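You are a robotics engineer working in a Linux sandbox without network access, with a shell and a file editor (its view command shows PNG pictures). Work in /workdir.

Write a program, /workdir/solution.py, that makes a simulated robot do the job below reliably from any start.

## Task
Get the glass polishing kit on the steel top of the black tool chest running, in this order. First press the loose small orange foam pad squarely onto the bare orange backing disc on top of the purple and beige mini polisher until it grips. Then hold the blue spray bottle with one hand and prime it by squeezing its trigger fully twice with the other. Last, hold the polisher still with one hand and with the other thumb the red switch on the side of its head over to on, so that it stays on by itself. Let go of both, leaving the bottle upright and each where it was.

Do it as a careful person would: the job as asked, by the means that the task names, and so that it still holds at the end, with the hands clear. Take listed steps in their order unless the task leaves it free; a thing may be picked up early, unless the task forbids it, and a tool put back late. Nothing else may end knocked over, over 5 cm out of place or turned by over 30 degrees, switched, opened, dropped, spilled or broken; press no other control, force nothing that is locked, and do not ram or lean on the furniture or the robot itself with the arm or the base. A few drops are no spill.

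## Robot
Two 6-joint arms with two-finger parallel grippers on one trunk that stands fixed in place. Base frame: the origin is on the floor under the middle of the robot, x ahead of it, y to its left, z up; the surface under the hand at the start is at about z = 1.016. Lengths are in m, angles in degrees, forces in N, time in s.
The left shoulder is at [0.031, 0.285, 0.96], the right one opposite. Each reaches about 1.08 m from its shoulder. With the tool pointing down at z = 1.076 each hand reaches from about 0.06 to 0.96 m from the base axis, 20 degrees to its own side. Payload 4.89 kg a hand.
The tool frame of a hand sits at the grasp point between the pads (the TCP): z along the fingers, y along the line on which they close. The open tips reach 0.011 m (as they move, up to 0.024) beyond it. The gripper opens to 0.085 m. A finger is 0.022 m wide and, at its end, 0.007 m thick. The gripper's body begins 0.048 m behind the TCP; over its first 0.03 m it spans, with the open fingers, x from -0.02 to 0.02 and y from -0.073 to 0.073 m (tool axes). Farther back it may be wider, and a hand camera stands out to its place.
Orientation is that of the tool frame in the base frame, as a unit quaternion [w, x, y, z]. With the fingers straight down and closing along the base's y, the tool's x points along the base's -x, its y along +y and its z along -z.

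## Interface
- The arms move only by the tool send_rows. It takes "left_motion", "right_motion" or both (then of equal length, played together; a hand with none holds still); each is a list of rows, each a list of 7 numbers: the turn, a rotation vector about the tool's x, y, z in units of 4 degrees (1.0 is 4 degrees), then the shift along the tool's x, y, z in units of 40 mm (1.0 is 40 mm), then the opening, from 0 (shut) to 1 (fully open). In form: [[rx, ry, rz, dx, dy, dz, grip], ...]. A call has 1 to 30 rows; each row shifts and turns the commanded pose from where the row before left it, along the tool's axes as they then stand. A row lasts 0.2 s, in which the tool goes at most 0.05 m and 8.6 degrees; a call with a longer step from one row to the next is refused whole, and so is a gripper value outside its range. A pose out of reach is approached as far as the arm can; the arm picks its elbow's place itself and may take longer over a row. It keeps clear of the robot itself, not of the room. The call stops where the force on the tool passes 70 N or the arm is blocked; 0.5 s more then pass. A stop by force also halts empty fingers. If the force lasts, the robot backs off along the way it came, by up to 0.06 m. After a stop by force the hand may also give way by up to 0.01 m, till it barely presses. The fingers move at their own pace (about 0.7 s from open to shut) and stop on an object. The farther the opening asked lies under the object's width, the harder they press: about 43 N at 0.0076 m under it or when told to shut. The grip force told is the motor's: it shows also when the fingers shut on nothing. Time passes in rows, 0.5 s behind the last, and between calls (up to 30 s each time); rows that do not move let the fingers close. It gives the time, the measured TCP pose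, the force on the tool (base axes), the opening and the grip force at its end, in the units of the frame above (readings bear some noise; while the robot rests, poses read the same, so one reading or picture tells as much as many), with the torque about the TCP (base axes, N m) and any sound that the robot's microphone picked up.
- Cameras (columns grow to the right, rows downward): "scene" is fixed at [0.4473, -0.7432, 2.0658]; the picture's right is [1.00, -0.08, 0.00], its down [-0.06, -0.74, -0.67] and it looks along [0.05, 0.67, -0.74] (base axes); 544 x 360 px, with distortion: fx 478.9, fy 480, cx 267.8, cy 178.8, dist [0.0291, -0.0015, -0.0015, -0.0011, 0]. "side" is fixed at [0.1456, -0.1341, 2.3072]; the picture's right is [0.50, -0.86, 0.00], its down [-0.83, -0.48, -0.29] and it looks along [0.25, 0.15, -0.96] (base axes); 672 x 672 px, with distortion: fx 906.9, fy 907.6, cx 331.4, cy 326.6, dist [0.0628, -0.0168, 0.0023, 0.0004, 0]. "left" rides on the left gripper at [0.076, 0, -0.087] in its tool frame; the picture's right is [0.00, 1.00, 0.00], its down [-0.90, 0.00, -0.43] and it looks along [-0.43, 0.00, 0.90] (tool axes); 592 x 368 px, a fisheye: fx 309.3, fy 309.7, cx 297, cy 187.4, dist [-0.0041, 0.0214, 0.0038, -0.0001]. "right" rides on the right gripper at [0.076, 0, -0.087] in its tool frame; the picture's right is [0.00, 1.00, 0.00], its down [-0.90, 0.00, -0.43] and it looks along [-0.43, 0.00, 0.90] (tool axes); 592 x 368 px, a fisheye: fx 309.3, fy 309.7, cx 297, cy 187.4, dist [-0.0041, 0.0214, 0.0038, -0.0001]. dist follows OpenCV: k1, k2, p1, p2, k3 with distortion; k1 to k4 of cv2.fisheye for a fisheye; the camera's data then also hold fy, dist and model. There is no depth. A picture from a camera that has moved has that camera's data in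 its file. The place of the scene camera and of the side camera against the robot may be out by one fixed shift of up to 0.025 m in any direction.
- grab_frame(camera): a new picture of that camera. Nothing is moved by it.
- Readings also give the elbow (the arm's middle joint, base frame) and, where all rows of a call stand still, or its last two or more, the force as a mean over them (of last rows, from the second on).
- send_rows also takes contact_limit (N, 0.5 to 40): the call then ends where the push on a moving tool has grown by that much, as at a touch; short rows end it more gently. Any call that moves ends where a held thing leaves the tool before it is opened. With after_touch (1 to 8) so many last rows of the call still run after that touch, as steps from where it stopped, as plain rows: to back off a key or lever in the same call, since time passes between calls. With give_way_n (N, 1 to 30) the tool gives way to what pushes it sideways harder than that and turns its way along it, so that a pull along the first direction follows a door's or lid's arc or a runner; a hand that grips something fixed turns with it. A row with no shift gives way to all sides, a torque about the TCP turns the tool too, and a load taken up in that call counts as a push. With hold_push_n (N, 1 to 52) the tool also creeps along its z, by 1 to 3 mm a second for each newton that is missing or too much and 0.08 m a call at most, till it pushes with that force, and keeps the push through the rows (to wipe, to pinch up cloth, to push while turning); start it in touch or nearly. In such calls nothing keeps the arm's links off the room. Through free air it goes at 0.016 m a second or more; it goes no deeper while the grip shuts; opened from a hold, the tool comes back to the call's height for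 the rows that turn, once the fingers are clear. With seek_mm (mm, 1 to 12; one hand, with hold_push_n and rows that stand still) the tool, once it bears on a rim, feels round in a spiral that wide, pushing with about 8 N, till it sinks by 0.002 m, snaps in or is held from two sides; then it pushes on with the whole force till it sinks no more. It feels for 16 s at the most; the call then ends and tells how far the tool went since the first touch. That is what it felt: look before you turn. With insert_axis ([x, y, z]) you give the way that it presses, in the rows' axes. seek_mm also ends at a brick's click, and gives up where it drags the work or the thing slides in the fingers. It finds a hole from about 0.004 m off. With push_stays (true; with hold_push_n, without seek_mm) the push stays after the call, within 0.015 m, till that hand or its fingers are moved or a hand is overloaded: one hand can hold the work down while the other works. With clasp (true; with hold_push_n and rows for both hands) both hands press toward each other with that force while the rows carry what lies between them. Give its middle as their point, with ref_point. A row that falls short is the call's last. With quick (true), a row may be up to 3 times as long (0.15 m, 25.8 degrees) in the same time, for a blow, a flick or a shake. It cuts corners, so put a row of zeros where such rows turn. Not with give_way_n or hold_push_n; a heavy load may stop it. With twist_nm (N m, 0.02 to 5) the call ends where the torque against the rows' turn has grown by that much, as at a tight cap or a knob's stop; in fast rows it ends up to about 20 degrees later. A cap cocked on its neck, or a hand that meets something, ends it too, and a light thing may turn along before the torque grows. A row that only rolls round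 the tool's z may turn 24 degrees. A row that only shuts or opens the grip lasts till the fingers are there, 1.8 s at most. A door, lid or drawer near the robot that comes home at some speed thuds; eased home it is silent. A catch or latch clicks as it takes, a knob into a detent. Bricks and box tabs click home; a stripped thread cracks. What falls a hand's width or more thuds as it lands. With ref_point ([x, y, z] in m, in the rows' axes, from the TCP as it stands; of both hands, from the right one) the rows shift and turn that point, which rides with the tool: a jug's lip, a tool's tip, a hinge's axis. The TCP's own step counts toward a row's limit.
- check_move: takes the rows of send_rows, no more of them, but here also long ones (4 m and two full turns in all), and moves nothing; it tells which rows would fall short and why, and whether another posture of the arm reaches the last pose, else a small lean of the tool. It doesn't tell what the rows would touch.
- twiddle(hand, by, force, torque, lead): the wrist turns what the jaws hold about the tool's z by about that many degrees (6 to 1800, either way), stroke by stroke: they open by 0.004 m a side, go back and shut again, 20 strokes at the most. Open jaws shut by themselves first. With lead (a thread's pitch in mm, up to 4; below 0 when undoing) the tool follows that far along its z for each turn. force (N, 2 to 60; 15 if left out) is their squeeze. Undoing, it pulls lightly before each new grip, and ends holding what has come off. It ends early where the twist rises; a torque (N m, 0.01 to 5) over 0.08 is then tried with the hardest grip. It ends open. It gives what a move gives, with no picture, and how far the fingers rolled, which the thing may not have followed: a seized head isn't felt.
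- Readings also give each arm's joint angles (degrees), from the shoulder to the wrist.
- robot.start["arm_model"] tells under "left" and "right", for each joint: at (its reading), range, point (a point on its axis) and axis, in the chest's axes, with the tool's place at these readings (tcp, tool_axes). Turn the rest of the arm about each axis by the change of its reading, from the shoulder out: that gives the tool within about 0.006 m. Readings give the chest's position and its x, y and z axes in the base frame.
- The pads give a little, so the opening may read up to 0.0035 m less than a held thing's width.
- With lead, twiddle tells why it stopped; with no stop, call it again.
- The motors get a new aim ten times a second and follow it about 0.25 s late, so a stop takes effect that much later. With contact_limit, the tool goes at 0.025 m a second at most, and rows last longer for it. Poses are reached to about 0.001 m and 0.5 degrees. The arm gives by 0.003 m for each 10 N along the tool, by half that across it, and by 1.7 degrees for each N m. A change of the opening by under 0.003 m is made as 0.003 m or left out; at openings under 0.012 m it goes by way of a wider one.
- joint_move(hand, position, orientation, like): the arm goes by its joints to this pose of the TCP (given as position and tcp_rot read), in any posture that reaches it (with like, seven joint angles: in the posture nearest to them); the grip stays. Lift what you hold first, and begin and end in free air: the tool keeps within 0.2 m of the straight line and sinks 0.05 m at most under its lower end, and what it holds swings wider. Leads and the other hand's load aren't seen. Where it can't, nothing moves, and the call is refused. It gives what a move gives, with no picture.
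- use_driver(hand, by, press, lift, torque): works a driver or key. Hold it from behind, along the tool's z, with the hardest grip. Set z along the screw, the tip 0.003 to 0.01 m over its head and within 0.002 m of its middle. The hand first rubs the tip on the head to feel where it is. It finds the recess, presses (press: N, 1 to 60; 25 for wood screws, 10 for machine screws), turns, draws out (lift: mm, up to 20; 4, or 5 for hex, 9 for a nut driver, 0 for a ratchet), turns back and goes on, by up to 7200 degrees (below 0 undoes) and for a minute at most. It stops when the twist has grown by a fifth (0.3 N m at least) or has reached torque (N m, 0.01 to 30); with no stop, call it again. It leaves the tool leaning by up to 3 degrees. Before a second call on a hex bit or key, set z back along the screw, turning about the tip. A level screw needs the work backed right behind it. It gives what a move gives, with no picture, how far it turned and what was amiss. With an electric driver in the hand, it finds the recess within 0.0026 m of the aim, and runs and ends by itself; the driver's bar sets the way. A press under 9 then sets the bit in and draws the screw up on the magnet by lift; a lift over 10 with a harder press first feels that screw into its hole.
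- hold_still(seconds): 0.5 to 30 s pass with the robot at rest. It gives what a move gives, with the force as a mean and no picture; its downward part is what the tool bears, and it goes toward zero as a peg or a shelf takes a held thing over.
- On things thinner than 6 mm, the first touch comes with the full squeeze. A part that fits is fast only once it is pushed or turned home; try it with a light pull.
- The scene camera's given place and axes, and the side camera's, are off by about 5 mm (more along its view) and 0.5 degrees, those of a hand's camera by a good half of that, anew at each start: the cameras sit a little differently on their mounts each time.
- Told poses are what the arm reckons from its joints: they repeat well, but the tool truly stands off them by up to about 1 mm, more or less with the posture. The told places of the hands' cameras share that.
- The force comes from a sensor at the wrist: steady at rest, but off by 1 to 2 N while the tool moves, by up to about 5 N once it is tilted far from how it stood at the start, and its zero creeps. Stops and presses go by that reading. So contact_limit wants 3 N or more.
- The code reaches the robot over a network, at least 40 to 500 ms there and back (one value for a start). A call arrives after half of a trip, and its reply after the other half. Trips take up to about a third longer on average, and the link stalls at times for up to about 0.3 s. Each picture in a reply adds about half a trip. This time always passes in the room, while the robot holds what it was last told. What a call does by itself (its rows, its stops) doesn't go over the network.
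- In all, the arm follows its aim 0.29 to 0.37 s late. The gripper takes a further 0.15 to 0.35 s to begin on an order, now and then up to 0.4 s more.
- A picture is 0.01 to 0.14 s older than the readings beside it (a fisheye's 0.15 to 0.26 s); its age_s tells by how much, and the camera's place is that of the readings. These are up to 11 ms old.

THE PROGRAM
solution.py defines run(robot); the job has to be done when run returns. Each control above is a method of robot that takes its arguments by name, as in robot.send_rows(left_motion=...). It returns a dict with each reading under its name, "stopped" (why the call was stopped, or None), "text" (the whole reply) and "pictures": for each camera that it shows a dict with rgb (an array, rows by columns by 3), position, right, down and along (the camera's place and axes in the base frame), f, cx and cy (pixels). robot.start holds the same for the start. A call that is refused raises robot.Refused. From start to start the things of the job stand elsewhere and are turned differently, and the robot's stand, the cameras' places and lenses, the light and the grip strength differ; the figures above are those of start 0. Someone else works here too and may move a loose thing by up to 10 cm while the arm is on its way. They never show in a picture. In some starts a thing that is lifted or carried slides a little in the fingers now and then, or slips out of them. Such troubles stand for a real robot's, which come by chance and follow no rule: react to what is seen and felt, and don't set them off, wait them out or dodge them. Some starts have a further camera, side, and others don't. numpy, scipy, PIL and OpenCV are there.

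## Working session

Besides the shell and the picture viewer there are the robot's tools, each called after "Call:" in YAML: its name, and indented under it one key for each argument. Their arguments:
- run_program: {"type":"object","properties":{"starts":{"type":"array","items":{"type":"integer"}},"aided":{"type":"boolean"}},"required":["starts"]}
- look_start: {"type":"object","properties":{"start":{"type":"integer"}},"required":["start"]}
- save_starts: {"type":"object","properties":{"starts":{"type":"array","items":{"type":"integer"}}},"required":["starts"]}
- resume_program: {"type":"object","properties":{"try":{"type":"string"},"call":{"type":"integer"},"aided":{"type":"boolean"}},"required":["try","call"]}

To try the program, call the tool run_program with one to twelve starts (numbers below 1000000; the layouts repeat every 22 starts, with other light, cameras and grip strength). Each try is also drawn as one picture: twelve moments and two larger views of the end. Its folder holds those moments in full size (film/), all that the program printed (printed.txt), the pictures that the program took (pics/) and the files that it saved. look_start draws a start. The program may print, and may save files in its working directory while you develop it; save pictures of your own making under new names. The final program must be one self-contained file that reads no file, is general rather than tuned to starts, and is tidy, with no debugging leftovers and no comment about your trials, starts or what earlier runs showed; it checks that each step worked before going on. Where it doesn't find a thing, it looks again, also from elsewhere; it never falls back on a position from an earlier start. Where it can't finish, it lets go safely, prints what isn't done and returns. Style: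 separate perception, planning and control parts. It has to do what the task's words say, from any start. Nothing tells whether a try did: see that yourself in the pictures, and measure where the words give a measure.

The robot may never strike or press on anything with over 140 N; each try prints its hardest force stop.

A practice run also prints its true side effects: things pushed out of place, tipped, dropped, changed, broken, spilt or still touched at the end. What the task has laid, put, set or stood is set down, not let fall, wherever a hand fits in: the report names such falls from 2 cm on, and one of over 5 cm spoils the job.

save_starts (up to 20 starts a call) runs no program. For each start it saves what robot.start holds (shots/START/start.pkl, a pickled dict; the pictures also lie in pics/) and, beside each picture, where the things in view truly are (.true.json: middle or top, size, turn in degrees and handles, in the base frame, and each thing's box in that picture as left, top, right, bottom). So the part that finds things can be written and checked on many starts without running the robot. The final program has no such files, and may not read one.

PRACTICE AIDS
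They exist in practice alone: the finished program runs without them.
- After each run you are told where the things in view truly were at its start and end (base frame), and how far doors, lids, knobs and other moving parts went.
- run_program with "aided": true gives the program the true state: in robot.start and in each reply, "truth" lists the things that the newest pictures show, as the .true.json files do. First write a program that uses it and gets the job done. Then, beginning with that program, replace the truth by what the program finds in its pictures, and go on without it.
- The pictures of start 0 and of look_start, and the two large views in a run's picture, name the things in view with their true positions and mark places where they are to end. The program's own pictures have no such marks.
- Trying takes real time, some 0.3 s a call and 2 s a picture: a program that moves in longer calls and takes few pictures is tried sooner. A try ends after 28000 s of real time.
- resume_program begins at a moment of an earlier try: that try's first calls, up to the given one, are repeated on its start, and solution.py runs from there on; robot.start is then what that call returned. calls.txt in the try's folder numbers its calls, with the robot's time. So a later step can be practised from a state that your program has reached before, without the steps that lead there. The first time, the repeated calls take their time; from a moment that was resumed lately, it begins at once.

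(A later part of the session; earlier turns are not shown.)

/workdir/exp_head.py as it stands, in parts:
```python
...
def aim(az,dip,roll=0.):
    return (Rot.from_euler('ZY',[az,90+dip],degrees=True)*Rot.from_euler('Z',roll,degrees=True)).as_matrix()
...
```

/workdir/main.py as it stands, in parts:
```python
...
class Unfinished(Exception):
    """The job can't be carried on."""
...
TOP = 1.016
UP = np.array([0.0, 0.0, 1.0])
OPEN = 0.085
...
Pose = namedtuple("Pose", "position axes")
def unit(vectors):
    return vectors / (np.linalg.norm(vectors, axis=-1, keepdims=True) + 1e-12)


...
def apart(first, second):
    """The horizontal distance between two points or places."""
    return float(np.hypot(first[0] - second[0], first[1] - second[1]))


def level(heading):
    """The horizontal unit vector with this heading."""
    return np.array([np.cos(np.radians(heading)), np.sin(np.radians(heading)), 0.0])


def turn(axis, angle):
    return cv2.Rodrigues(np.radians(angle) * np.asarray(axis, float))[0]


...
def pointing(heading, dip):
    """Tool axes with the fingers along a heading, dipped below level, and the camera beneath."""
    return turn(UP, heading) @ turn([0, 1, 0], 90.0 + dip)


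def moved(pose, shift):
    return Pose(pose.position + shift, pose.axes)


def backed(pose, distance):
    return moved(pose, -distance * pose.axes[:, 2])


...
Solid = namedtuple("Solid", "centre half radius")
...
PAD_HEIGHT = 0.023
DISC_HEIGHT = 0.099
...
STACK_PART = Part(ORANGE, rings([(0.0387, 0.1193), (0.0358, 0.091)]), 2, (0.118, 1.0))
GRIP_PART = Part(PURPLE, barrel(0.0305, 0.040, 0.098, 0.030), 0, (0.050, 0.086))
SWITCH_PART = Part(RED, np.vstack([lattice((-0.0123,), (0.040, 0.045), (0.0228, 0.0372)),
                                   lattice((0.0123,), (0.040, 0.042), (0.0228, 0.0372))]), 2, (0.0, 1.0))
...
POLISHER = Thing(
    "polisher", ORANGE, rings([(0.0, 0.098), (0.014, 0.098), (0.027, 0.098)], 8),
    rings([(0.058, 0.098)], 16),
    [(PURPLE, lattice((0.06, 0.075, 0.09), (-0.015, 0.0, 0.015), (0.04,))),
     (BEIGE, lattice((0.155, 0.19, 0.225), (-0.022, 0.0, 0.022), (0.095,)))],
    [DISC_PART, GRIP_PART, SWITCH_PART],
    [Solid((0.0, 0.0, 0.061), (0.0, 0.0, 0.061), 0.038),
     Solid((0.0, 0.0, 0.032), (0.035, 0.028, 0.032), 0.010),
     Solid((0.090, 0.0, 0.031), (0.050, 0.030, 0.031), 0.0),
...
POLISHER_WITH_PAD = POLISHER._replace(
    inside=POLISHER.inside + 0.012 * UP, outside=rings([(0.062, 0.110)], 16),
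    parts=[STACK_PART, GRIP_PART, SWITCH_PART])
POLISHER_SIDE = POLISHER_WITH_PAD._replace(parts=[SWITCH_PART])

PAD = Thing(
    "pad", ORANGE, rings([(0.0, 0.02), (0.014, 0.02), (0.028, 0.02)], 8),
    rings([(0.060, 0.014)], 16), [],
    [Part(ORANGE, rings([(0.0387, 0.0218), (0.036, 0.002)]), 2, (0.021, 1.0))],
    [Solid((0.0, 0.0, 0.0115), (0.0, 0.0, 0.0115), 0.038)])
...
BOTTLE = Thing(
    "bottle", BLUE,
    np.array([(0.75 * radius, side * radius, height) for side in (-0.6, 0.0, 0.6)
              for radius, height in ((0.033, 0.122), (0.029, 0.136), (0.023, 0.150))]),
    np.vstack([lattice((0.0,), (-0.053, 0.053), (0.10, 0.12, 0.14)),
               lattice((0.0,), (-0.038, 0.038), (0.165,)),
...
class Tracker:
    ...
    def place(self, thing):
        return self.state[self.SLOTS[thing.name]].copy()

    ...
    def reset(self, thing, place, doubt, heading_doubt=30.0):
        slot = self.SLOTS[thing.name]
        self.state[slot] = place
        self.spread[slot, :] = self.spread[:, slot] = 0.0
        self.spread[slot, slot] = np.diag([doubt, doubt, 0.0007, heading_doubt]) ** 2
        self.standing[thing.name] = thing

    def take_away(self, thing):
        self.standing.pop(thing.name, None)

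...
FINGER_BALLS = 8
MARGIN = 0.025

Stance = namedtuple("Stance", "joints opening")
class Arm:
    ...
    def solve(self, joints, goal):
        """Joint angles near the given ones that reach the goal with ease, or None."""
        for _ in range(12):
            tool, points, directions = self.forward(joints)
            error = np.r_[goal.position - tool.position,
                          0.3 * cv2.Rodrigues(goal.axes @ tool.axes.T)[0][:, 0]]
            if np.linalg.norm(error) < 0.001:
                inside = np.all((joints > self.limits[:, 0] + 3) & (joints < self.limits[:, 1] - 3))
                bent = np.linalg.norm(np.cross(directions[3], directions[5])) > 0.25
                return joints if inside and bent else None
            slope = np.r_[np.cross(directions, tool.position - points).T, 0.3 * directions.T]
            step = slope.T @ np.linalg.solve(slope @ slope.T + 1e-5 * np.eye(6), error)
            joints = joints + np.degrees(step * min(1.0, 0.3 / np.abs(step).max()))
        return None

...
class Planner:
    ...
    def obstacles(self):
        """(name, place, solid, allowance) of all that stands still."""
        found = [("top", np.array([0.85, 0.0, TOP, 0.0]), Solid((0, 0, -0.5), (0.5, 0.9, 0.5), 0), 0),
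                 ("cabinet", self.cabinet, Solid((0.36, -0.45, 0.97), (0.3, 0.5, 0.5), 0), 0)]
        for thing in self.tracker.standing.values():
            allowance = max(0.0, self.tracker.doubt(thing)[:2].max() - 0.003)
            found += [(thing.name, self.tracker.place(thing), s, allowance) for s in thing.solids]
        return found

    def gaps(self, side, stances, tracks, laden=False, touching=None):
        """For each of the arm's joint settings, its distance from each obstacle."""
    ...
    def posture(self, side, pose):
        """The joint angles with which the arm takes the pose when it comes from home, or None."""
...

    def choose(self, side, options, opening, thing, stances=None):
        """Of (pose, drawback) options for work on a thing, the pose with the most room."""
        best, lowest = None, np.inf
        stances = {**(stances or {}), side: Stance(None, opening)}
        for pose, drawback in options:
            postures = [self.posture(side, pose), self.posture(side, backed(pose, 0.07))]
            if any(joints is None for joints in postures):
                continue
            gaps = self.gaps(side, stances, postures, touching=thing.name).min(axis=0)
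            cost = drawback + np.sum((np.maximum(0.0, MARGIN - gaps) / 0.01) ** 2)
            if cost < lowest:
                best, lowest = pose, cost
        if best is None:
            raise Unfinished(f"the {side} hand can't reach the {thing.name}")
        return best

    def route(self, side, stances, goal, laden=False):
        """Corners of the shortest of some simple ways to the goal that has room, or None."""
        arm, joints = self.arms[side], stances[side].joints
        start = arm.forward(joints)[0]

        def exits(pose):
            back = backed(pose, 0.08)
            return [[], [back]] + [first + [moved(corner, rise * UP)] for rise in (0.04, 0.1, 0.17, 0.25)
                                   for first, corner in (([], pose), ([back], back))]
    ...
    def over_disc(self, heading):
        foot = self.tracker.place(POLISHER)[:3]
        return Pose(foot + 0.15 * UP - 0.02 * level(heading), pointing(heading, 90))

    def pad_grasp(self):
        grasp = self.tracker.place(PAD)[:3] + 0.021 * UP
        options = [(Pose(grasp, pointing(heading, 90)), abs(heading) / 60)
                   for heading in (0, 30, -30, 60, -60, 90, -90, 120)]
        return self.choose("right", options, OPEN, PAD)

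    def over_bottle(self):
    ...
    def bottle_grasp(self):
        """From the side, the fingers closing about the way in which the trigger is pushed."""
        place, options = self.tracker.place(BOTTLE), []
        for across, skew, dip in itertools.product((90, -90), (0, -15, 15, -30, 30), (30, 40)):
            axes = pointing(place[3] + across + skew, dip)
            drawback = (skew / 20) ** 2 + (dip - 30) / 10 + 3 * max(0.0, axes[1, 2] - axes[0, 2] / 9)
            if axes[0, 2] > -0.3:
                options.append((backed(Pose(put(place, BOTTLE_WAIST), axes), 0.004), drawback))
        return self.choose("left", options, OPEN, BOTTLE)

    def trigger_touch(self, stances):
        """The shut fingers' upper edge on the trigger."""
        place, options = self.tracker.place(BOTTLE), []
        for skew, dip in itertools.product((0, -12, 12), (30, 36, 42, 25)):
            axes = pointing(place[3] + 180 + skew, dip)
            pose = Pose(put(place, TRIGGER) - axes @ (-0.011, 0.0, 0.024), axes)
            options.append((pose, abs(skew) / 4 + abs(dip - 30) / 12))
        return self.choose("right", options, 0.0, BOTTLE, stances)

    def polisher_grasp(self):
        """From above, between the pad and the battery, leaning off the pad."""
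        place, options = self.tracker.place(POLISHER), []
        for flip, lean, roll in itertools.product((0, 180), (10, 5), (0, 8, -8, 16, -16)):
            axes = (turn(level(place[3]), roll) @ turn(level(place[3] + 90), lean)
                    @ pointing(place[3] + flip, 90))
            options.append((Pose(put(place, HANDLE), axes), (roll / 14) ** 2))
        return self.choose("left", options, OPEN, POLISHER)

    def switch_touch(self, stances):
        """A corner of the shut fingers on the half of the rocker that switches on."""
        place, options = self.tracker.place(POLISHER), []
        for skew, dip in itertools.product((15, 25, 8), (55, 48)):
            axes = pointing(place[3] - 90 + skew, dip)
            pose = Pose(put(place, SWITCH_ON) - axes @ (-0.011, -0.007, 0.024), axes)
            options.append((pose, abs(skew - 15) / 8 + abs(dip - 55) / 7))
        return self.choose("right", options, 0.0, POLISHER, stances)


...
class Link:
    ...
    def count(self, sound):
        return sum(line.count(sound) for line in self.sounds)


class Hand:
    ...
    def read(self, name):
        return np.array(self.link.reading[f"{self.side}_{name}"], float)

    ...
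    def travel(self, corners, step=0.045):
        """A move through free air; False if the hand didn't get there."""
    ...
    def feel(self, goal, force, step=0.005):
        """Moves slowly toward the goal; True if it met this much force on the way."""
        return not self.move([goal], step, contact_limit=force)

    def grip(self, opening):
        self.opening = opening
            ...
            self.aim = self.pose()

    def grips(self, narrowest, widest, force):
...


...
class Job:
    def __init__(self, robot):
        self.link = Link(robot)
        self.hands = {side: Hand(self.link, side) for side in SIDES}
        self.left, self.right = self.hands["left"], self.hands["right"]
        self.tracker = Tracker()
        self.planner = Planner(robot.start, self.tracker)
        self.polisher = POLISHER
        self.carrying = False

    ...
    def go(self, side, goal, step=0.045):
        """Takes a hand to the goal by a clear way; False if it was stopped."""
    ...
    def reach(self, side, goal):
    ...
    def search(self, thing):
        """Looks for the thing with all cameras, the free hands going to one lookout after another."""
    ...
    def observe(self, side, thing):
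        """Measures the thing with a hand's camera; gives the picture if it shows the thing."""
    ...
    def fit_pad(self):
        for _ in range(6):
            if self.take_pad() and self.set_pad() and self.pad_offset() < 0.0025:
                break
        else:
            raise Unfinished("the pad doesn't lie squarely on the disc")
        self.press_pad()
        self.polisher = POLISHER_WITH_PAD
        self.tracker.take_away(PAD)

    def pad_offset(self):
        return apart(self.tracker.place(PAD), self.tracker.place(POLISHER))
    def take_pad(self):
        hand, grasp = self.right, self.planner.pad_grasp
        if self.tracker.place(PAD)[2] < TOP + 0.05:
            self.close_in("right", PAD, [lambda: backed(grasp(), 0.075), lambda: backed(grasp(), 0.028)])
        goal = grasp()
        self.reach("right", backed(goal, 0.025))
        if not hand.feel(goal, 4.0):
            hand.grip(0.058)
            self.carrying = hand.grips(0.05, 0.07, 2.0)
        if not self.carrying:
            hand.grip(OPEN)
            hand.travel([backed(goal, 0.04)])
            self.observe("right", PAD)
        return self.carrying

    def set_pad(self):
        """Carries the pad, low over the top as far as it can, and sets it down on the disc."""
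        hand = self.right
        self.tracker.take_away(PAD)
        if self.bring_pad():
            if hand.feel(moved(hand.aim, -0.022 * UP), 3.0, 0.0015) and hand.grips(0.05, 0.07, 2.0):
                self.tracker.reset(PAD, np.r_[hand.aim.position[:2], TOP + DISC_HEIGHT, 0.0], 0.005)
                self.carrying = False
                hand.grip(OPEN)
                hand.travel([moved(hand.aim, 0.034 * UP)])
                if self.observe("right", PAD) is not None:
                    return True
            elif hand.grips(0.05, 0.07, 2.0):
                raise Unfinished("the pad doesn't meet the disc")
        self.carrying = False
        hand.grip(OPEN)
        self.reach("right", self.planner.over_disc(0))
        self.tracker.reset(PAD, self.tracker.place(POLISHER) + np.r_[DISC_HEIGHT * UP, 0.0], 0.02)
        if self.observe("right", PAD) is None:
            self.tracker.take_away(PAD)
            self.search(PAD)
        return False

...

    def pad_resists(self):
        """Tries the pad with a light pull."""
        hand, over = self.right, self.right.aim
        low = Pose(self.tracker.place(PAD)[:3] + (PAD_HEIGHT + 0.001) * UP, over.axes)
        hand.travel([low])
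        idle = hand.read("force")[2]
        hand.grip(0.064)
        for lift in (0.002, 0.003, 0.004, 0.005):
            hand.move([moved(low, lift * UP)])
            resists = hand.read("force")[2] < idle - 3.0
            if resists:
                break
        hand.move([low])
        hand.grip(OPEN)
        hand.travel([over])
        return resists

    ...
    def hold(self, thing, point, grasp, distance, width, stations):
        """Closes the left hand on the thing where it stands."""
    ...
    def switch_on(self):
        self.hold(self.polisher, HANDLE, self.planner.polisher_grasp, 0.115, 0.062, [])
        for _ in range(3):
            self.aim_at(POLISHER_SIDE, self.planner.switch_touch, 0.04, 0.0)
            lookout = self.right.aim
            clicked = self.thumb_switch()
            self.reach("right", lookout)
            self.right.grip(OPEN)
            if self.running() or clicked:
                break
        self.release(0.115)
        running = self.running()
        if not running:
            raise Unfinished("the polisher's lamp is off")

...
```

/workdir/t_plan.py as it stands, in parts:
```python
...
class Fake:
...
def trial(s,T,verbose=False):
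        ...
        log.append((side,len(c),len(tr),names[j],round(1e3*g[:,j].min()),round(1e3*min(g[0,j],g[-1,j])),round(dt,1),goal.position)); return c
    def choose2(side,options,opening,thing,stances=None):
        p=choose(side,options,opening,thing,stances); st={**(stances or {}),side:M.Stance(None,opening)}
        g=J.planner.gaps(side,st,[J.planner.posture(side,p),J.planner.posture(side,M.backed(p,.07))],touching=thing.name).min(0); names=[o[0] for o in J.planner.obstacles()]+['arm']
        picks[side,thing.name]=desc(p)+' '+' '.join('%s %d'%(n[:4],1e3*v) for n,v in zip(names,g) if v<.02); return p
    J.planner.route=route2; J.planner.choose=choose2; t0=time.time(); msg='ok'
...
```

```bash
cd /workdir && python3 - <<'E'
s=open('main.py').read()
def rep(a,b):
    global s
    assert s.count(a)==1,(s.count(a),a); s=s.replace(a,b)
rep('''    [Solid((0.0, 0.0, 0.061), (0.0, 0.0, 0.061), 0.038),
''','''    [Solid((0.0, 0.0, 0.0495), (0.0, 0.0, 0.0495), 0.037),
''')
rep('''    parts=[STACK_PART, GRIP_PART, SWITCH_PART])
''','''    parts=[STACK_PART, GRIP_PART, SWITCH_PART],
    solids=POLISHER.solids + [Solid((0.0, 0.0, 0.110), (0.0, 0.0, 0.011), 0.039)])
''')
rep('MARGIN = 0.025','MARGIN = 0.022')
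rep('Solid((0.36, -0.45, 0.97)','Solid((0.36, -0.45, 0.974)')
rep('''        self.polisher = POLISHER_WITH_PAD
        self.tracker.take_away(PAD)
''','''        self.tracker.take_away(PAD)
        self.tracker.standing[POLISHER.name] = POLISHER_WITH_PAD
''')
rep("        self.polisher = POLISHER\n","")
rep("self.hold(self.polisher,","self.hold(POLISHER_WITH_PAD,")
open('main.py','w').write(s)
E
python3 t_plan.py $(seq 0 10) > /tmp/p1.txt & python3 t_plan.py $(seq 11 21) > /tmp/p2.txt; wait; cat /tmp/p1.txt /tmp/p2.txt | grep -v "'pad') az   0 dip 90"
```

```text
0 ok sim 127 cpu 4 bottle [ -0.126   0.325   0.    215.   ]
     ('left', 'bottle') az -55 dip 30 x(-0.29 0.41 -0.87) bott 6 bott 17
     ('right', 'bottle') az  35 dip 30 x(-0.41 -0.29 -0.87) 
     ('left', 'polisher') az -90 dip 80 x(-0.00 -0.98 0.17) poli 11 poli 11 bott 19
     ('right', 'polisher') az  15 dip 55 x(-0.79 -0.21 -0.57) 
1 FAIL fit_pad Unfinished("the right hand can't reach the pad") sim 14 cpu 0 bottle [  0.035   0.438   0.    272.   ]
2 ok sim 126 cpu 3 bottle [ -0.1     0.307   0.    285.   ]
     ('left', 'bottle') az  15 dip 30 x(-0.48 -0.13 -0.87) bott 6 bott 17
     ('right', 'bottle') az 105 dip 30 x(0.13 -0.48 -0.87) 
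     ('left', 'polisher') az-128 dip 77 x(0.02 -0.98 0.17) poli 10 poli 9
     ('right', 'polisher') az  15 dip 55 x(-0.79 -0.21 -0.57) 
3 ok sim 125 cpu 4 bottle [ -0.14    0.282   0.    230.   ]
     ('left', 'bottle') az -40 dip 30 x(-0.38 0.32 -0.87) bott 6 bott 17
     ('right', 'bottle') az  50 dip 30 x(-0.32 -0.38 -0.87) 
     ('left', 'polisher') az -90 dip 80 x(-0.00 -0.98 0.17) poli 11 poli 11 bott 12
     ('right', 'polisher') az  15 dip 55 x(-0.79 -0.21 -0.57) 
4 ok sim 128 cpu 4 bottle [ -0.17    0.242   0.    287.   ]
     ('left', 'bottle') az  17 dip 30 x(-0.48 -0.15 -0.87) bott 6 bott 17
     ('right', 'bottle') az 107 dip 30 x(0.15 -0.48 -0.87) 
     ('left', 'polisher') az -90 dip 80 x(-0.00 -0.98 0.17) poli 11 poli 11
     ('right', 'polisher') az  15 dip 55 x(-0.79 -0.21 -0.57) 
5 ok sim 127 cpu 4 bottle [ -0.126   0.277   0.    227.   ]
     ('left', 'bottle') az -43 dip 30 x(-0.37 0.34 -0.87) bott 6 bott 17
     ('right', 'bottle') az  47 dip 30 x(-0.34 -0.37 -0.87) 
     ('left', 'polisher') az -90 dip 80 x(-0.00 -0.98 0.17) poli 11 poli 11 bott 13
     ('right', 'polisher') az  15 dip 55 x(-0.79 -0.21 -0.57) 
6 FAIL fit_pad Unfinished("the right hand can't reach the pad") sim 13 cpu 0 bottle [ -0.104   0.239   0.    245.   ]
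7 ok sim 126 cpu 3 bottle [ -0.061   0.391   0.    269.   ]
     ('left', 'bottle') az  -1 dip 30 x(-0.50 0.01 -0.87) bott 6 bott 17
     ('right', 'bottle') az  89 dip 30 x(-0.01 -0.50 -0.87) 
     ('left', 'polisher') az -90 dip 80 x(-0.00 -0.98 0.17) poli 11 poli 11 bott 14
     ('right', 'polisher') az  15 dip 55 x(-0.79 -0.21 -0.57) 
8 ok sim 126 cpu 4 bottle [ -0.112   0.306   0.    260.   ]
     ('left', 'bottle') az -10 dip 30 x(-0.49 0.09 -0.87) bott 6 bott 17
     ('right', 'bottle') az  80 dip 30 x(-0.09 -0.49 -0.87) 
     ('left', 'polisher') az -90 dip 80 x(-0.00 -0.98 0.17) poli 11 poli 11 bott 11
     ('right', 'polisher') az  15 dip 55 x(-0.79 -0.21 -0.57) 
9 ok sim 126 cpu 3 bottle [ -0.039   0.432   0.    269.   ]
     ('left', 'bottle') az  -1 dip 30 x(-0.50 0.01 -0.87) bott 6 bott 17
     ('right', 'bottle') az  89 dip 30 x(-0.01 -0.50 -0.87) poli 15
     ('left', 'polisher') az -90 dip 80 x(-0.00 -0.98 0.17) poli 11 poli 11
     ('right', 'polisher') az  15 dip 55 x(-0.79 -0.21 -0.57) 
10 ok sim 127 cpu 4 bottle [ -0.133   0.342   0.    237.   ]
     ('left', 'bottle') az -33 dip 30 x(-0.42 0.27 -0.87) bott 6 bott 17
     ('right', 'bottle') az  57 dip 30 x(-0.27 -0.42 -0.87) 
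     ('left', 'polisher') az -90 dip 80 x(-0.00 -0.98 0.17) poli 11 poli 11 bott 15
     ('right', 'polisher') az  15 dip 55 x(-0.79 -0.21 -0.57) 
11 ok sim 126 cpu 4 bottle [ -0.171   0.305   0.    273.   ]
     ('left', 'bottle') az   3 dip 30 x(-0.50 -0.03 -0.87) bott 6 bott 17
     ('right', 'bottle') az  93 dip 30 x(0.03 -0.50 -0.87) 
     ('left', 'polisher') az -90 dip 80 x(-0.00 -0.98 0.17) poli 11 poli 11
     ('right', 'polisher') az  15 dip 55 x(-0.79 -0.21 -0.57) 
12 ok sim 127 cpu 3 bottle [ -0.03    0.435   0.    256.   ]
     ('left', 'bottle') az -14 dip 30 x(-0.49 0.12 -0.87) bott 6 bott 17
     ('right', 'bottle') az  76 dip 30 x(-0.12 -0.49 -0.87) 
     ('left', 'polisher') az -90 dip 80 x(-0.00 -0.98 0.17) poli 11 poli 11
     ('right', 'polisher') az  15 dip 55 x(-0.79 -0.21 -0.57) 
13 FAIL fit_pad Unfinished("the right hand can't reach the pad") sim 13 cpu 0 bottle [ -0.101   0.205   0.    282.   ]
14 FAIL fit_pad Unfinished("the right hand can't reach the pad") sim 13 cpu 0 bottle [ -0.093   0.207   0.    280.   ]
15 ok sim 126 cpu 3 bottle [ -0.114   0.348   0.    252.   ]
     ('left', 'bottle') az -18 dip 30 x(-0.48 0.15 -0.87) bott 6 bott 17
     ('right', 'bottle') az  72 dip 30 x(-0.15 -0.48 -0.87) 
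     ('left', 'polisher') az -90 dip 80 x(-0.00 -0.98 0.17) poli 11 poli 11 bott 6
     ('right', 'polisher') az  15 dip 55 x(-0.79 -0.21 -0.57) 
16 ok sim 126 cpu 4 bottle [ -0.128   0.306   0.    235.   ]
     ('left', 'bottle') az -35 dip 30 x(-0.41 0.29 -0.87) bott 6 bott 17
     ('right', 'bottle') az  55 dip 30 x(-0.29 -0.41 -0.87) 
     ('left', 'polisher') az -90 dip 80 x(-0.00 -0.98 0.17) poli 11 poli 11 bott 19
     ('right', 'polisher') az  15 dip 55 x(-0.79 -0.21 -0.57) 
17 ok sim 125 cpu 3 bottle [ -0.061   0.346   0.    258.   ]
     ('left', 'bottle') az -12 dip 30 x(-0.49 0.10 -0.87) bott 6 bott 17
     ('right', 'bottle') az  78 dip 30 x(-0.10 -0.49 -0.87) 
     ('left', 'polisher') az-128 dip 77 x(0.02 -0.98 0.17) poli 10 poli 9 bott 19
     ('right', 'polisher') az  15 dip 55 x(-0.79 -0.21 -0.57) 
18 FAIL fit_pad Unfinished("the right hand can't reach the pad") sim 13 cpu 0 bottle [ -0.05   0.36   0.   279.  ]
19 ok sim 127 cpu 3 bottle [ -0.134   0.338   0.    262.   ]
     ('left', 'bottle') az  -8 dip 30 x(-0.50 0.07 -0.87) bott 6 bott 17
     ('right', 'bottle') az  82 dip 30 x(-0.07 -0.50 -0.87) 
     ('left', 'polisher') az -90 dip 80 x(-0.00 -0.98 0.17) poli 11 poli 11 bott 15
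     ('right', 'polisher') az  15 dip 55 x(-0.79 -0.21 -0.57) 
20 ok sim 128 cpu 4 bottle [ -0.131   0.264   0.    228.   ]
     ('left', 'bottle') az -42 dip 30 x(-0.37 0.33 -0.87) bott 6 bott 17
     ('right', 'bottle') az  48 dip 30 x(-0.33 -0.37 -0.87) 
     ('left', 'polisher') az -90 dip 80 x(-0.00 -0.98 0.17) poli 11 poli 11 bott 13
     ('right', 'polisher') az  15 dip 55 x(-0.79 -0.21 -0.57) 
21 ok sim 127 cpu 4 bottle [  0.028   0.401   0.    284.   ]
     ('left', 'bottle') az  14 dip 30 x(-0.49 -0.12 -0.87) bott 6 bott 17
     ('right', 'bottle') az 104 dip 30 x(0.12 -0.49 -0.87) 
     ('left', 'polisher') az -90 dip 80 x(-0.00 -0.98 0.17) poli 11 poli 11
     ('right', 'polisher') az  15 dip 55 x(-0.79 -0.21 -0.57) 
```

```bash
cd /workdir && python3 - <<'E'
s=open('main.py').read()
def rep(a,b):
    global s
    assert s.count(a)==1,(s.count(a),a); s=s.replace(a,b)
rep('''                inside = np.all((joints > self.limits[:, 0] + 3) & (joints < self.limits[:, 1] - 3))
''','''                spare = np.minimum(joints - self.limits[:, 0], self.limits[:, 1] - joints)
                inside = np.all(spare > JOINT_MARGINS)
''')
rep('''MARGIN = 0.022
''','''MARGIN = 0.022
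JOINT_MARGINS = (3, 3, 14, 3, 3, 3)
''')
rep('''    def choose(self, side, options, opening, thing, stances=None):
        """Of (pose, drawback) options for work on a thing, the pose with the most room."""
        best, lowest = None, np.inf
        stances = {**(stances or {}), side: Stance(None, opening)}
        for pose, drawback in options:
            postures = [self.posture(side, pose), self.posture(side, backed(pose, 0.07))]
''','''    def choose(self, side, options, opening, thing, run_up, stances=None):
        """Of (pose, drawback) options for work on a thing, the pose with the most room."""
        best, lowest = None, np.inf
        stances = {**(stances or {}), side: Stance(None, opening)}
        for pose, drawback in sorted(options, key=lambda option: option[1]):
            if drawback >= lowest:
                break
            postures = [self.posture(side, pose), self.posture(side, backed(pose, run_up))]
''')
rep('''        foot = self.tracker.place(POLISHER)[:3]
        return Pose(foot + 0.15 * UP - 0.02 * level(heading), pointing(heading, 90))

    def pad_grasp(self):
        grasp = self.tracker.place(PAD)[:3] + 0.021 * UP
        options = [(Pose(grasp, pointing(heading, 90)), abs(heading) / 60)
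                   for heading in (0, 30, -30, 60, -60, 90, -90, 120)]
        return self.choose("right", options, OPEN, PAD)
''','''        """Looking down on the disc, the camera on the side away from the heading."""
        top, options = self.tracker.place(POLISHER)[:3] + DISC_HEIGHT * UP, []
        for lean in (0, 12, 24):
            axes = turn(level(110), -lean) @ pointing(heading, 90)
            options.append((backed(Pose(top, axes), 0.053), lean / 6))
        return self.choose("right", options, OPEN, POLISHER, 0.005)

    def pad_grasp(self):
        """Across the pad's rim; leaning where the arm can't reach straight down."""
        foot, options = self.tracker.place(PAD)[:3], []
        for heading, lean in itertools.product((0, 30, -30, 60, -60, 90, -90, 120), (0, 12, 24)):
            pinch = foot + (0.0135 + 0.011 * np.sin(np.radians(lean))) * UP
            options.append((backed(Pose(pinch, pointing(heading, 90 - lean)), 0.008),
                            abs(heading) / 40 + lean / 12))
        return self.choose("right", options, OPEN, PAD, 0.075 if foot[2] < TOP + 0.05 else 0.03)
''')
rep('self.choose("left", options, OPEN, BOTTLE)','self.choose("left", options, OPEN, BOTTLE, 0.08)')
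rep('self.choose("right", options, 0.0, BOTTLE, stances)','self.choose("right", options, 0.0, BOTTLE, 0.075, stances)')
rep('self.choose("left", options, OPEN, POLISHER)','self.choose("left", options, OPEN, POLISHER, 0.115)')
rep('self.choose("right", options, 0.0, POLISHER, stances)','self.choose("right", options, 0.0, POLISHER, 0.04, stances)')
a=s.index('    def set_pad(self):'); b=s.index('    def pad_resists(self):')
s=s[:a]+'''    def holds_pad(self):
        return self.right.grips(0.05, 0.07, 2.0)

    def set_pad(self):
        """Sets the held pad down on the disc and looks where it lies."""
        hand, hang = self.right, self.right.aim.position - self.tracker.place(PAD)[:3]
        self.tracker.take_away(PAD)
        if self.bring_pad(hang):
            met = hand.feel(moved(hand.aim, -0.022 * UP), 3.0, 0.0015)
            if self.holds_pad() and not met:
                raise Unfinished("the pad doesn't meet the disc")
        self.carrying = False
        hand.grip(OPEN)
        if hand.aim.position[2] > TOP + DISC_HEIGHT:
            hand.travel([moved(hand.aim, (TOP + 0.15 - hand.aim.position[2]) * UP)])
        self.reach("right", self.planner.over_disc(0))
        self.tracker.reset(PAD, self.tracker.place(POLISHER) + np.r_[DISC_HEIGHT * UP, 0.0], 0.01)
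        if self.observe("right", PAD) is not None:
            return True
        self.tracker.take_away(PAD)
        self.search(PAD)
        return False

    def bring_pad(self, hang):
        """Brings the pad to just over the disc, low for as long as it can; False if it slips out."""
        hand, high = self.right, TOP + DISC_HEIGHT + 0.016

        def carry(where, height):
            self.go("right", Pose(np.r_[where[:2], height] + hang, hand.aim.axes), 0.025)
            return self.holds_pad()

        foot, disc = hand.aim.position - hang, self.tracker.place(POLISHER)
        if foot[2] > TOP + 0.05:
            return carry(foot, high) and carry(disc, high)
        beside = disc[:3] + unit((foot - disc[:3]) * (1, 1, 0)) * min(0.11, apart(disc, foot))
        low = Pose(np.r_[beside[:2], TOP + 0.012] + hang, hand.aim.axes)
        if not carry(foot, TOP + 0.012):
            return False
        if self.planner.roomy("right", self.stances(), low) and not carry(beside, TOP + 0.012):
            return False
        for _ in range(3):
            if not carry(beside, high):
                return False
            if self.observe("right", POLISHER) is not None:
                return carry(self.tracker.place(POLISHER), high)
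            self.search(POLISHER)
            beside = self.tracker.place(POLISHER)[:3] + 0.11 * level(-50)
        raise Unfinished("the disc can't be seen")

    def press_pad(self):
        """Presses on the pad's middle with shut fingers until it snaps on."""
        hand, snaps, lookout = self.right, self.link.count("snap"), self.right.aim
        middle = self.tracker.place(PAD)[:3] + PAD_HEIGHT * UP
        over = backed(Pose(middle + 0.008 * UP, lookout.axes), 0.024)
        hand.travel([over])
        hand.grip(0.0)
        for force in (22.0, 30.0, 38.0):
            hand.feel(moved(over, -0.026 * UP), force, 0.00125)
            hand.travel([over])
            if self.link.count("snap") > snaps:
                break
        hand.grip(OPEN)
        if self.link.count("snap") == snaps and not self.pad_resists():
            raise Unfinished("the pad doesn't grip")
        if self.observe("right", PAD) is None or self.pad_offset() > 0.006:
            raise Unfinished("the pad doesn't sit squarely")

'''+s[b:]
rep('''            self.carrying = hand.grips(0.05, 0.07, 2.0)''','''            self.carrying = self.holds_pad()''')
rep('''    def route(self, side''','''    def roomy(self, side, stances, pose):
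        """Whether the hand can take the pose well clear of all but the top."""
        joints = self.posture(side, pose)
        return joints is not None and self.gaps(side, stances, [joints])[0, 1:].min() > MARGIN

    def route(self, side''')
open('main.py','w').write(s)
t=open('t_plan.py').read()
t=t.replace("def choose2(side,options,opening,thing,stances=None):","def choose2(side,options,opening,thing,run_up,stances=None):").replace("p=choose(side,options,opening,thing,stances)","p=choose(side,options,opening,thing,run_up,stances)").replace("M.backed(p,.07)","M.backed(p,run_up)").replace("picks[side,thing.name]=","picks[side,thing.name,opening]=")
open('t_plan.py','w').write(t)
E
python3 t_plan.py 1 6 13 > /tmp/p1.txt & python3 t_plan.py 14 18 15 > /tmp/p2.txt; wait; cat /tmp/p1.txt /tmp/p2.txt; python3 t_plan.py 6
```

```text
1 FAIL prime_bottle AssertionError('ik') sim 68 cpu 1 bottle [  0.035   0.438   0.    272.   ]
     ('right', 'polisher', 0.085) az   0 dip 90 x(-1.00 0.00 -0.00) 
     ('right', 'pad', 0.085) az   0 dip 78 x(-0.98 0.00 -0.21) top 11
     ('left', 'bottle', 0.085) az   2 dip 30 x(-0.50 -0.02 -0.87) bott 6 bott 17
     ('right', 'bottle', 0.0) az  92 dip 25 x(0.01 -0.42 -0.91) poli 6
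6 ok sim 121 cpu 2 bottle [ -0.104   0.239   0.    245.   ]
     ('right', 'polisher', 0.085) az   0 dip 90 x(-1.00 0.00 -0.00) 
     ('right', 'pad', 0.085) az   0 dip 78 x(-0.98 0.00 -0.21) top 11
     ('left', 'bottle', 0.085) az -25 dip 30 x(-0.45 0.21 -0.87) bott 6 bott 17
     ('right', 'bottle', 0.0) az  65 dip 30 x(-0.21 -0.45 -0.87) 
     ('left', 'polisher', 0.085) az-128 dip 77 x(0.02 -0.98 0.17) poli 10 poli 9
     ('right', 'polisher', 0.0) az  15 dip 55 x(-0.79 -0.21 -0.57) 
13 FAIL switch_on Unfinished('the left hand has no clear way') sim 85 cpu 2 bottle [ -0.101   0.205   0.    282.   ]
     ('right', 'polisher', 0.085) az   0 dip 90 x(-1.00 0.00 -0.00) 
     ('right', 'pad', 0.085) az   0 dip 78 x(-0.98 0.00 -0.21) top 11
     ('left', 'bottle', 0.085) az  12 dip 30 x(-0.49 -0.10 -0.87) bott 6 bott 17
     ('right', 'bottle', 0.0) az 102 dip 36 x(0.12 -0.57 -0.81) poli 16
     ('left', 'polisher', 0.085) az-128 dip 77 x(0.02 -0.98 0.17) poli 10 poli 9 bott 19
        ('NOWAY', 'left', array([0.716, 0.034, 1.168]), 'az-128 dip 77 x(0.02 -0.98 0.17)')
14 FAIL switch_on Unfinished('the left hand has no clear way') sim 85 cpu 2 bottle [ -0.093   0.207   0.    280.   ]
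     ('right', 'polisher', 0.085) az   0 dip 90 x(-1.00 0.00 -0.00) 
     ('right', 'pad', 0.085) az   0 dip 78 x(-0.98 0.00 -0.21) top 11
     ('left', 'bottle', 0.085) az  10 dip 30 x(-0.49 -0.09 -0.87) bott 6 bott 17
     ('right', 'bottle', 0.0) az 100 dip 36 x(0.10 -0.58 -0.81) poli 17
     ('left', 'polisher', 0.085) az-128 dip 77 x(0.02 -0.98 0.17) poli 10 poli 9 bott 17
        ('NOWAY', 'left', array([0.716, 0.034, 1.168]), 'az-128 dip 77 x(0.02 -0.98 0.17)')
18 ok sim 120 cpu 1 bottle [ -0.05   0.36   0.   279.  ]
     ('right', 'polisher', 0.085) az   0 dip 90 x(-1.00 0.00 -0.00) 
     ('right', 'pad', 0.085) az   0 dip 78 x(-0.98 0.00 -0.21) top 11
     ('left', 'bottle', 0.085) az   9 dip 30 x(-0.49 -0.08 -0.87) bott 6 bott 17
     ('right', 'bottle', 0.0) az  99 dip 30 x(0.08 -0.49 -0.87) 
     ('left', 'polisher', 0.085) az-128 dip 77 x(0.02 -0.98 0.17) poli 10 poli 9 bott 16
     ('right', 'polisher', 0.0) az  15 dip 55 x(-0.79 -0.21 -0.57) 
15 FAIL fit_pad Unfinished('the right hand has no clear way') sim 11 cpu 1 bottle [ -0.114   0.348   0.    252.   ]
     ('right', 'polisher', 0.085) az   0 dip 90 x(-1.00 0.00 -0.00) 
     ('right', 'pad', 0.085) az   0 dip 90 x(-1.00 0.00 -0.00) top 10
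        ('NOWAY', 'right', array([ 0.86 , -0.25 ,  1.113]), 'az   0 dip 90 x(-1.00 0.00 -0.00)')
6 ok sim 121 cpu 2 bottle [ -0.104   0.239   0.    245.   ]
     ('right', 'polisher', 0.085) az   0 dip 90 x(-1.00 0.00 -0.00) 
     ('right', 'pad', 0.085) az   0 dip 78 x(-0.98 0.00 -0.21) top 11
     ('left', 'bottle', 0.085) az -25 dip 30 x(-0.45 0.21 -0.87) bott 6 bott 17
     ('right', 'bottle', 0.0) az  65 dip 30 x(-0.21 -0.45 -0.87) 
     ('left', 'polisher', 0.085) az-128 dip 77 x(0.02 -0.98 0.17) poli 10 poli 9
     ('right', 'polisher', 0.0) az  15 dip 55 x(-0.79 -0.21 -0.57) 
        ('left', 1, 8, 'bottle', 55, 55, 0.0, array([0.542, 0.244, 1.296]))
        ('left', 1, 8, 'bottle', 62, 62, 0.0, array([0.36 , 0.33 , 1.326]))
        ('right', 1, 15, 'polisher', 42, 42, 0.0, array([ 0.7  , -0.02 ,  1.168]))
        ('right', 1, 11, 'polisher', 43, 43, 0.0, array([ 0.7  , -0.02 ,  1.168]))
        ('right', 1, 8, 'polisher', 25, 43, 0.0, array([ 0.843, -0.15 ,  1.113]))
        ('right', 1, 3, 'pad', 18, 18, 0.0, array([ 0.853, -0.15 ,  1.067]))
        ('right', 1, 2, 'pad', 15, 15, 0.0, array([ 0.853, -0.15 ,  1.064]))
        ('right', 1, 2, 'top', -6, -6, 0.0, array([ 0.858, -0.15 ,  1.052]))
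        ('right', 1, 6, 'top', 6, 6, 0.0, array([ 0.784, -0.089,  1.155]))
        ('right', 2, 7, 'polisher', 10, 10, 0.0, array([ 0.698, -0.02 ,  1.155]))
        ('right', 1, 3, 'polisher', 40, 40, 0.0, array([ 0.7  , -0.02 ,  1.168]))
        ('right', 1, 16, 'polisher', 23, 23, 0.0, array([ 0.36 , -0.28 ,  1.306]))
        ('left', 1, 8, 'bottle', 62, 62, 0.0, array([0.542, 0.244, 1.296]))
        ('left', 1, 6, 'bottle', 39, 39, 0.0, array([0.53 , 0.25 , 1.148]))
        ('left', 1, 2, 'bottle', 36, 36, 0.0, array([0.534, 0.248, 1.146]))
        ('right', 1, 15, 'bottle', 68, 68, 0.0, array([0.538, 0.094, 1.246]))
        ('right', 1, 4, 'arm', 44, 44, 0.0, array([0.551, 0.122, 1.183]))
        ('right', 1, 16, 'arm', 57, 57, 0.0, array([ 0.36 , -0.28 ,  1.306]))
        ('left', 3, 29, 'bottle', 27, 78, 0.5, array([0.716, 0.084, 1.168]))
        ('left', 1, 2, 'polisher', 46, 46, 0.0, array([0.715, 0.083, 1.163]))
        ('right', 1, 15, 'polisher', 36, 36, 0.0, array([ 0.609, -0.036,  1.093]))
        ('right', 1, 3, 'polisher', 20, 20, 0.0, array([ 0.621, -0.03 ,  1.06 ]))
        ('right', 1, 3, 'top', 21, 21, 0.0, array([ 0.609, -0.036,  1.093]))
        ('right', 1, 15, 'polisher', 36, 36, 0.0, array([ 0.36 , -0.28 ,  1.306]))
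        ('left', 3, 27, 'bottle', 26, 90, 0.4, array([0.36 , 0.33 , 1.326]))
```

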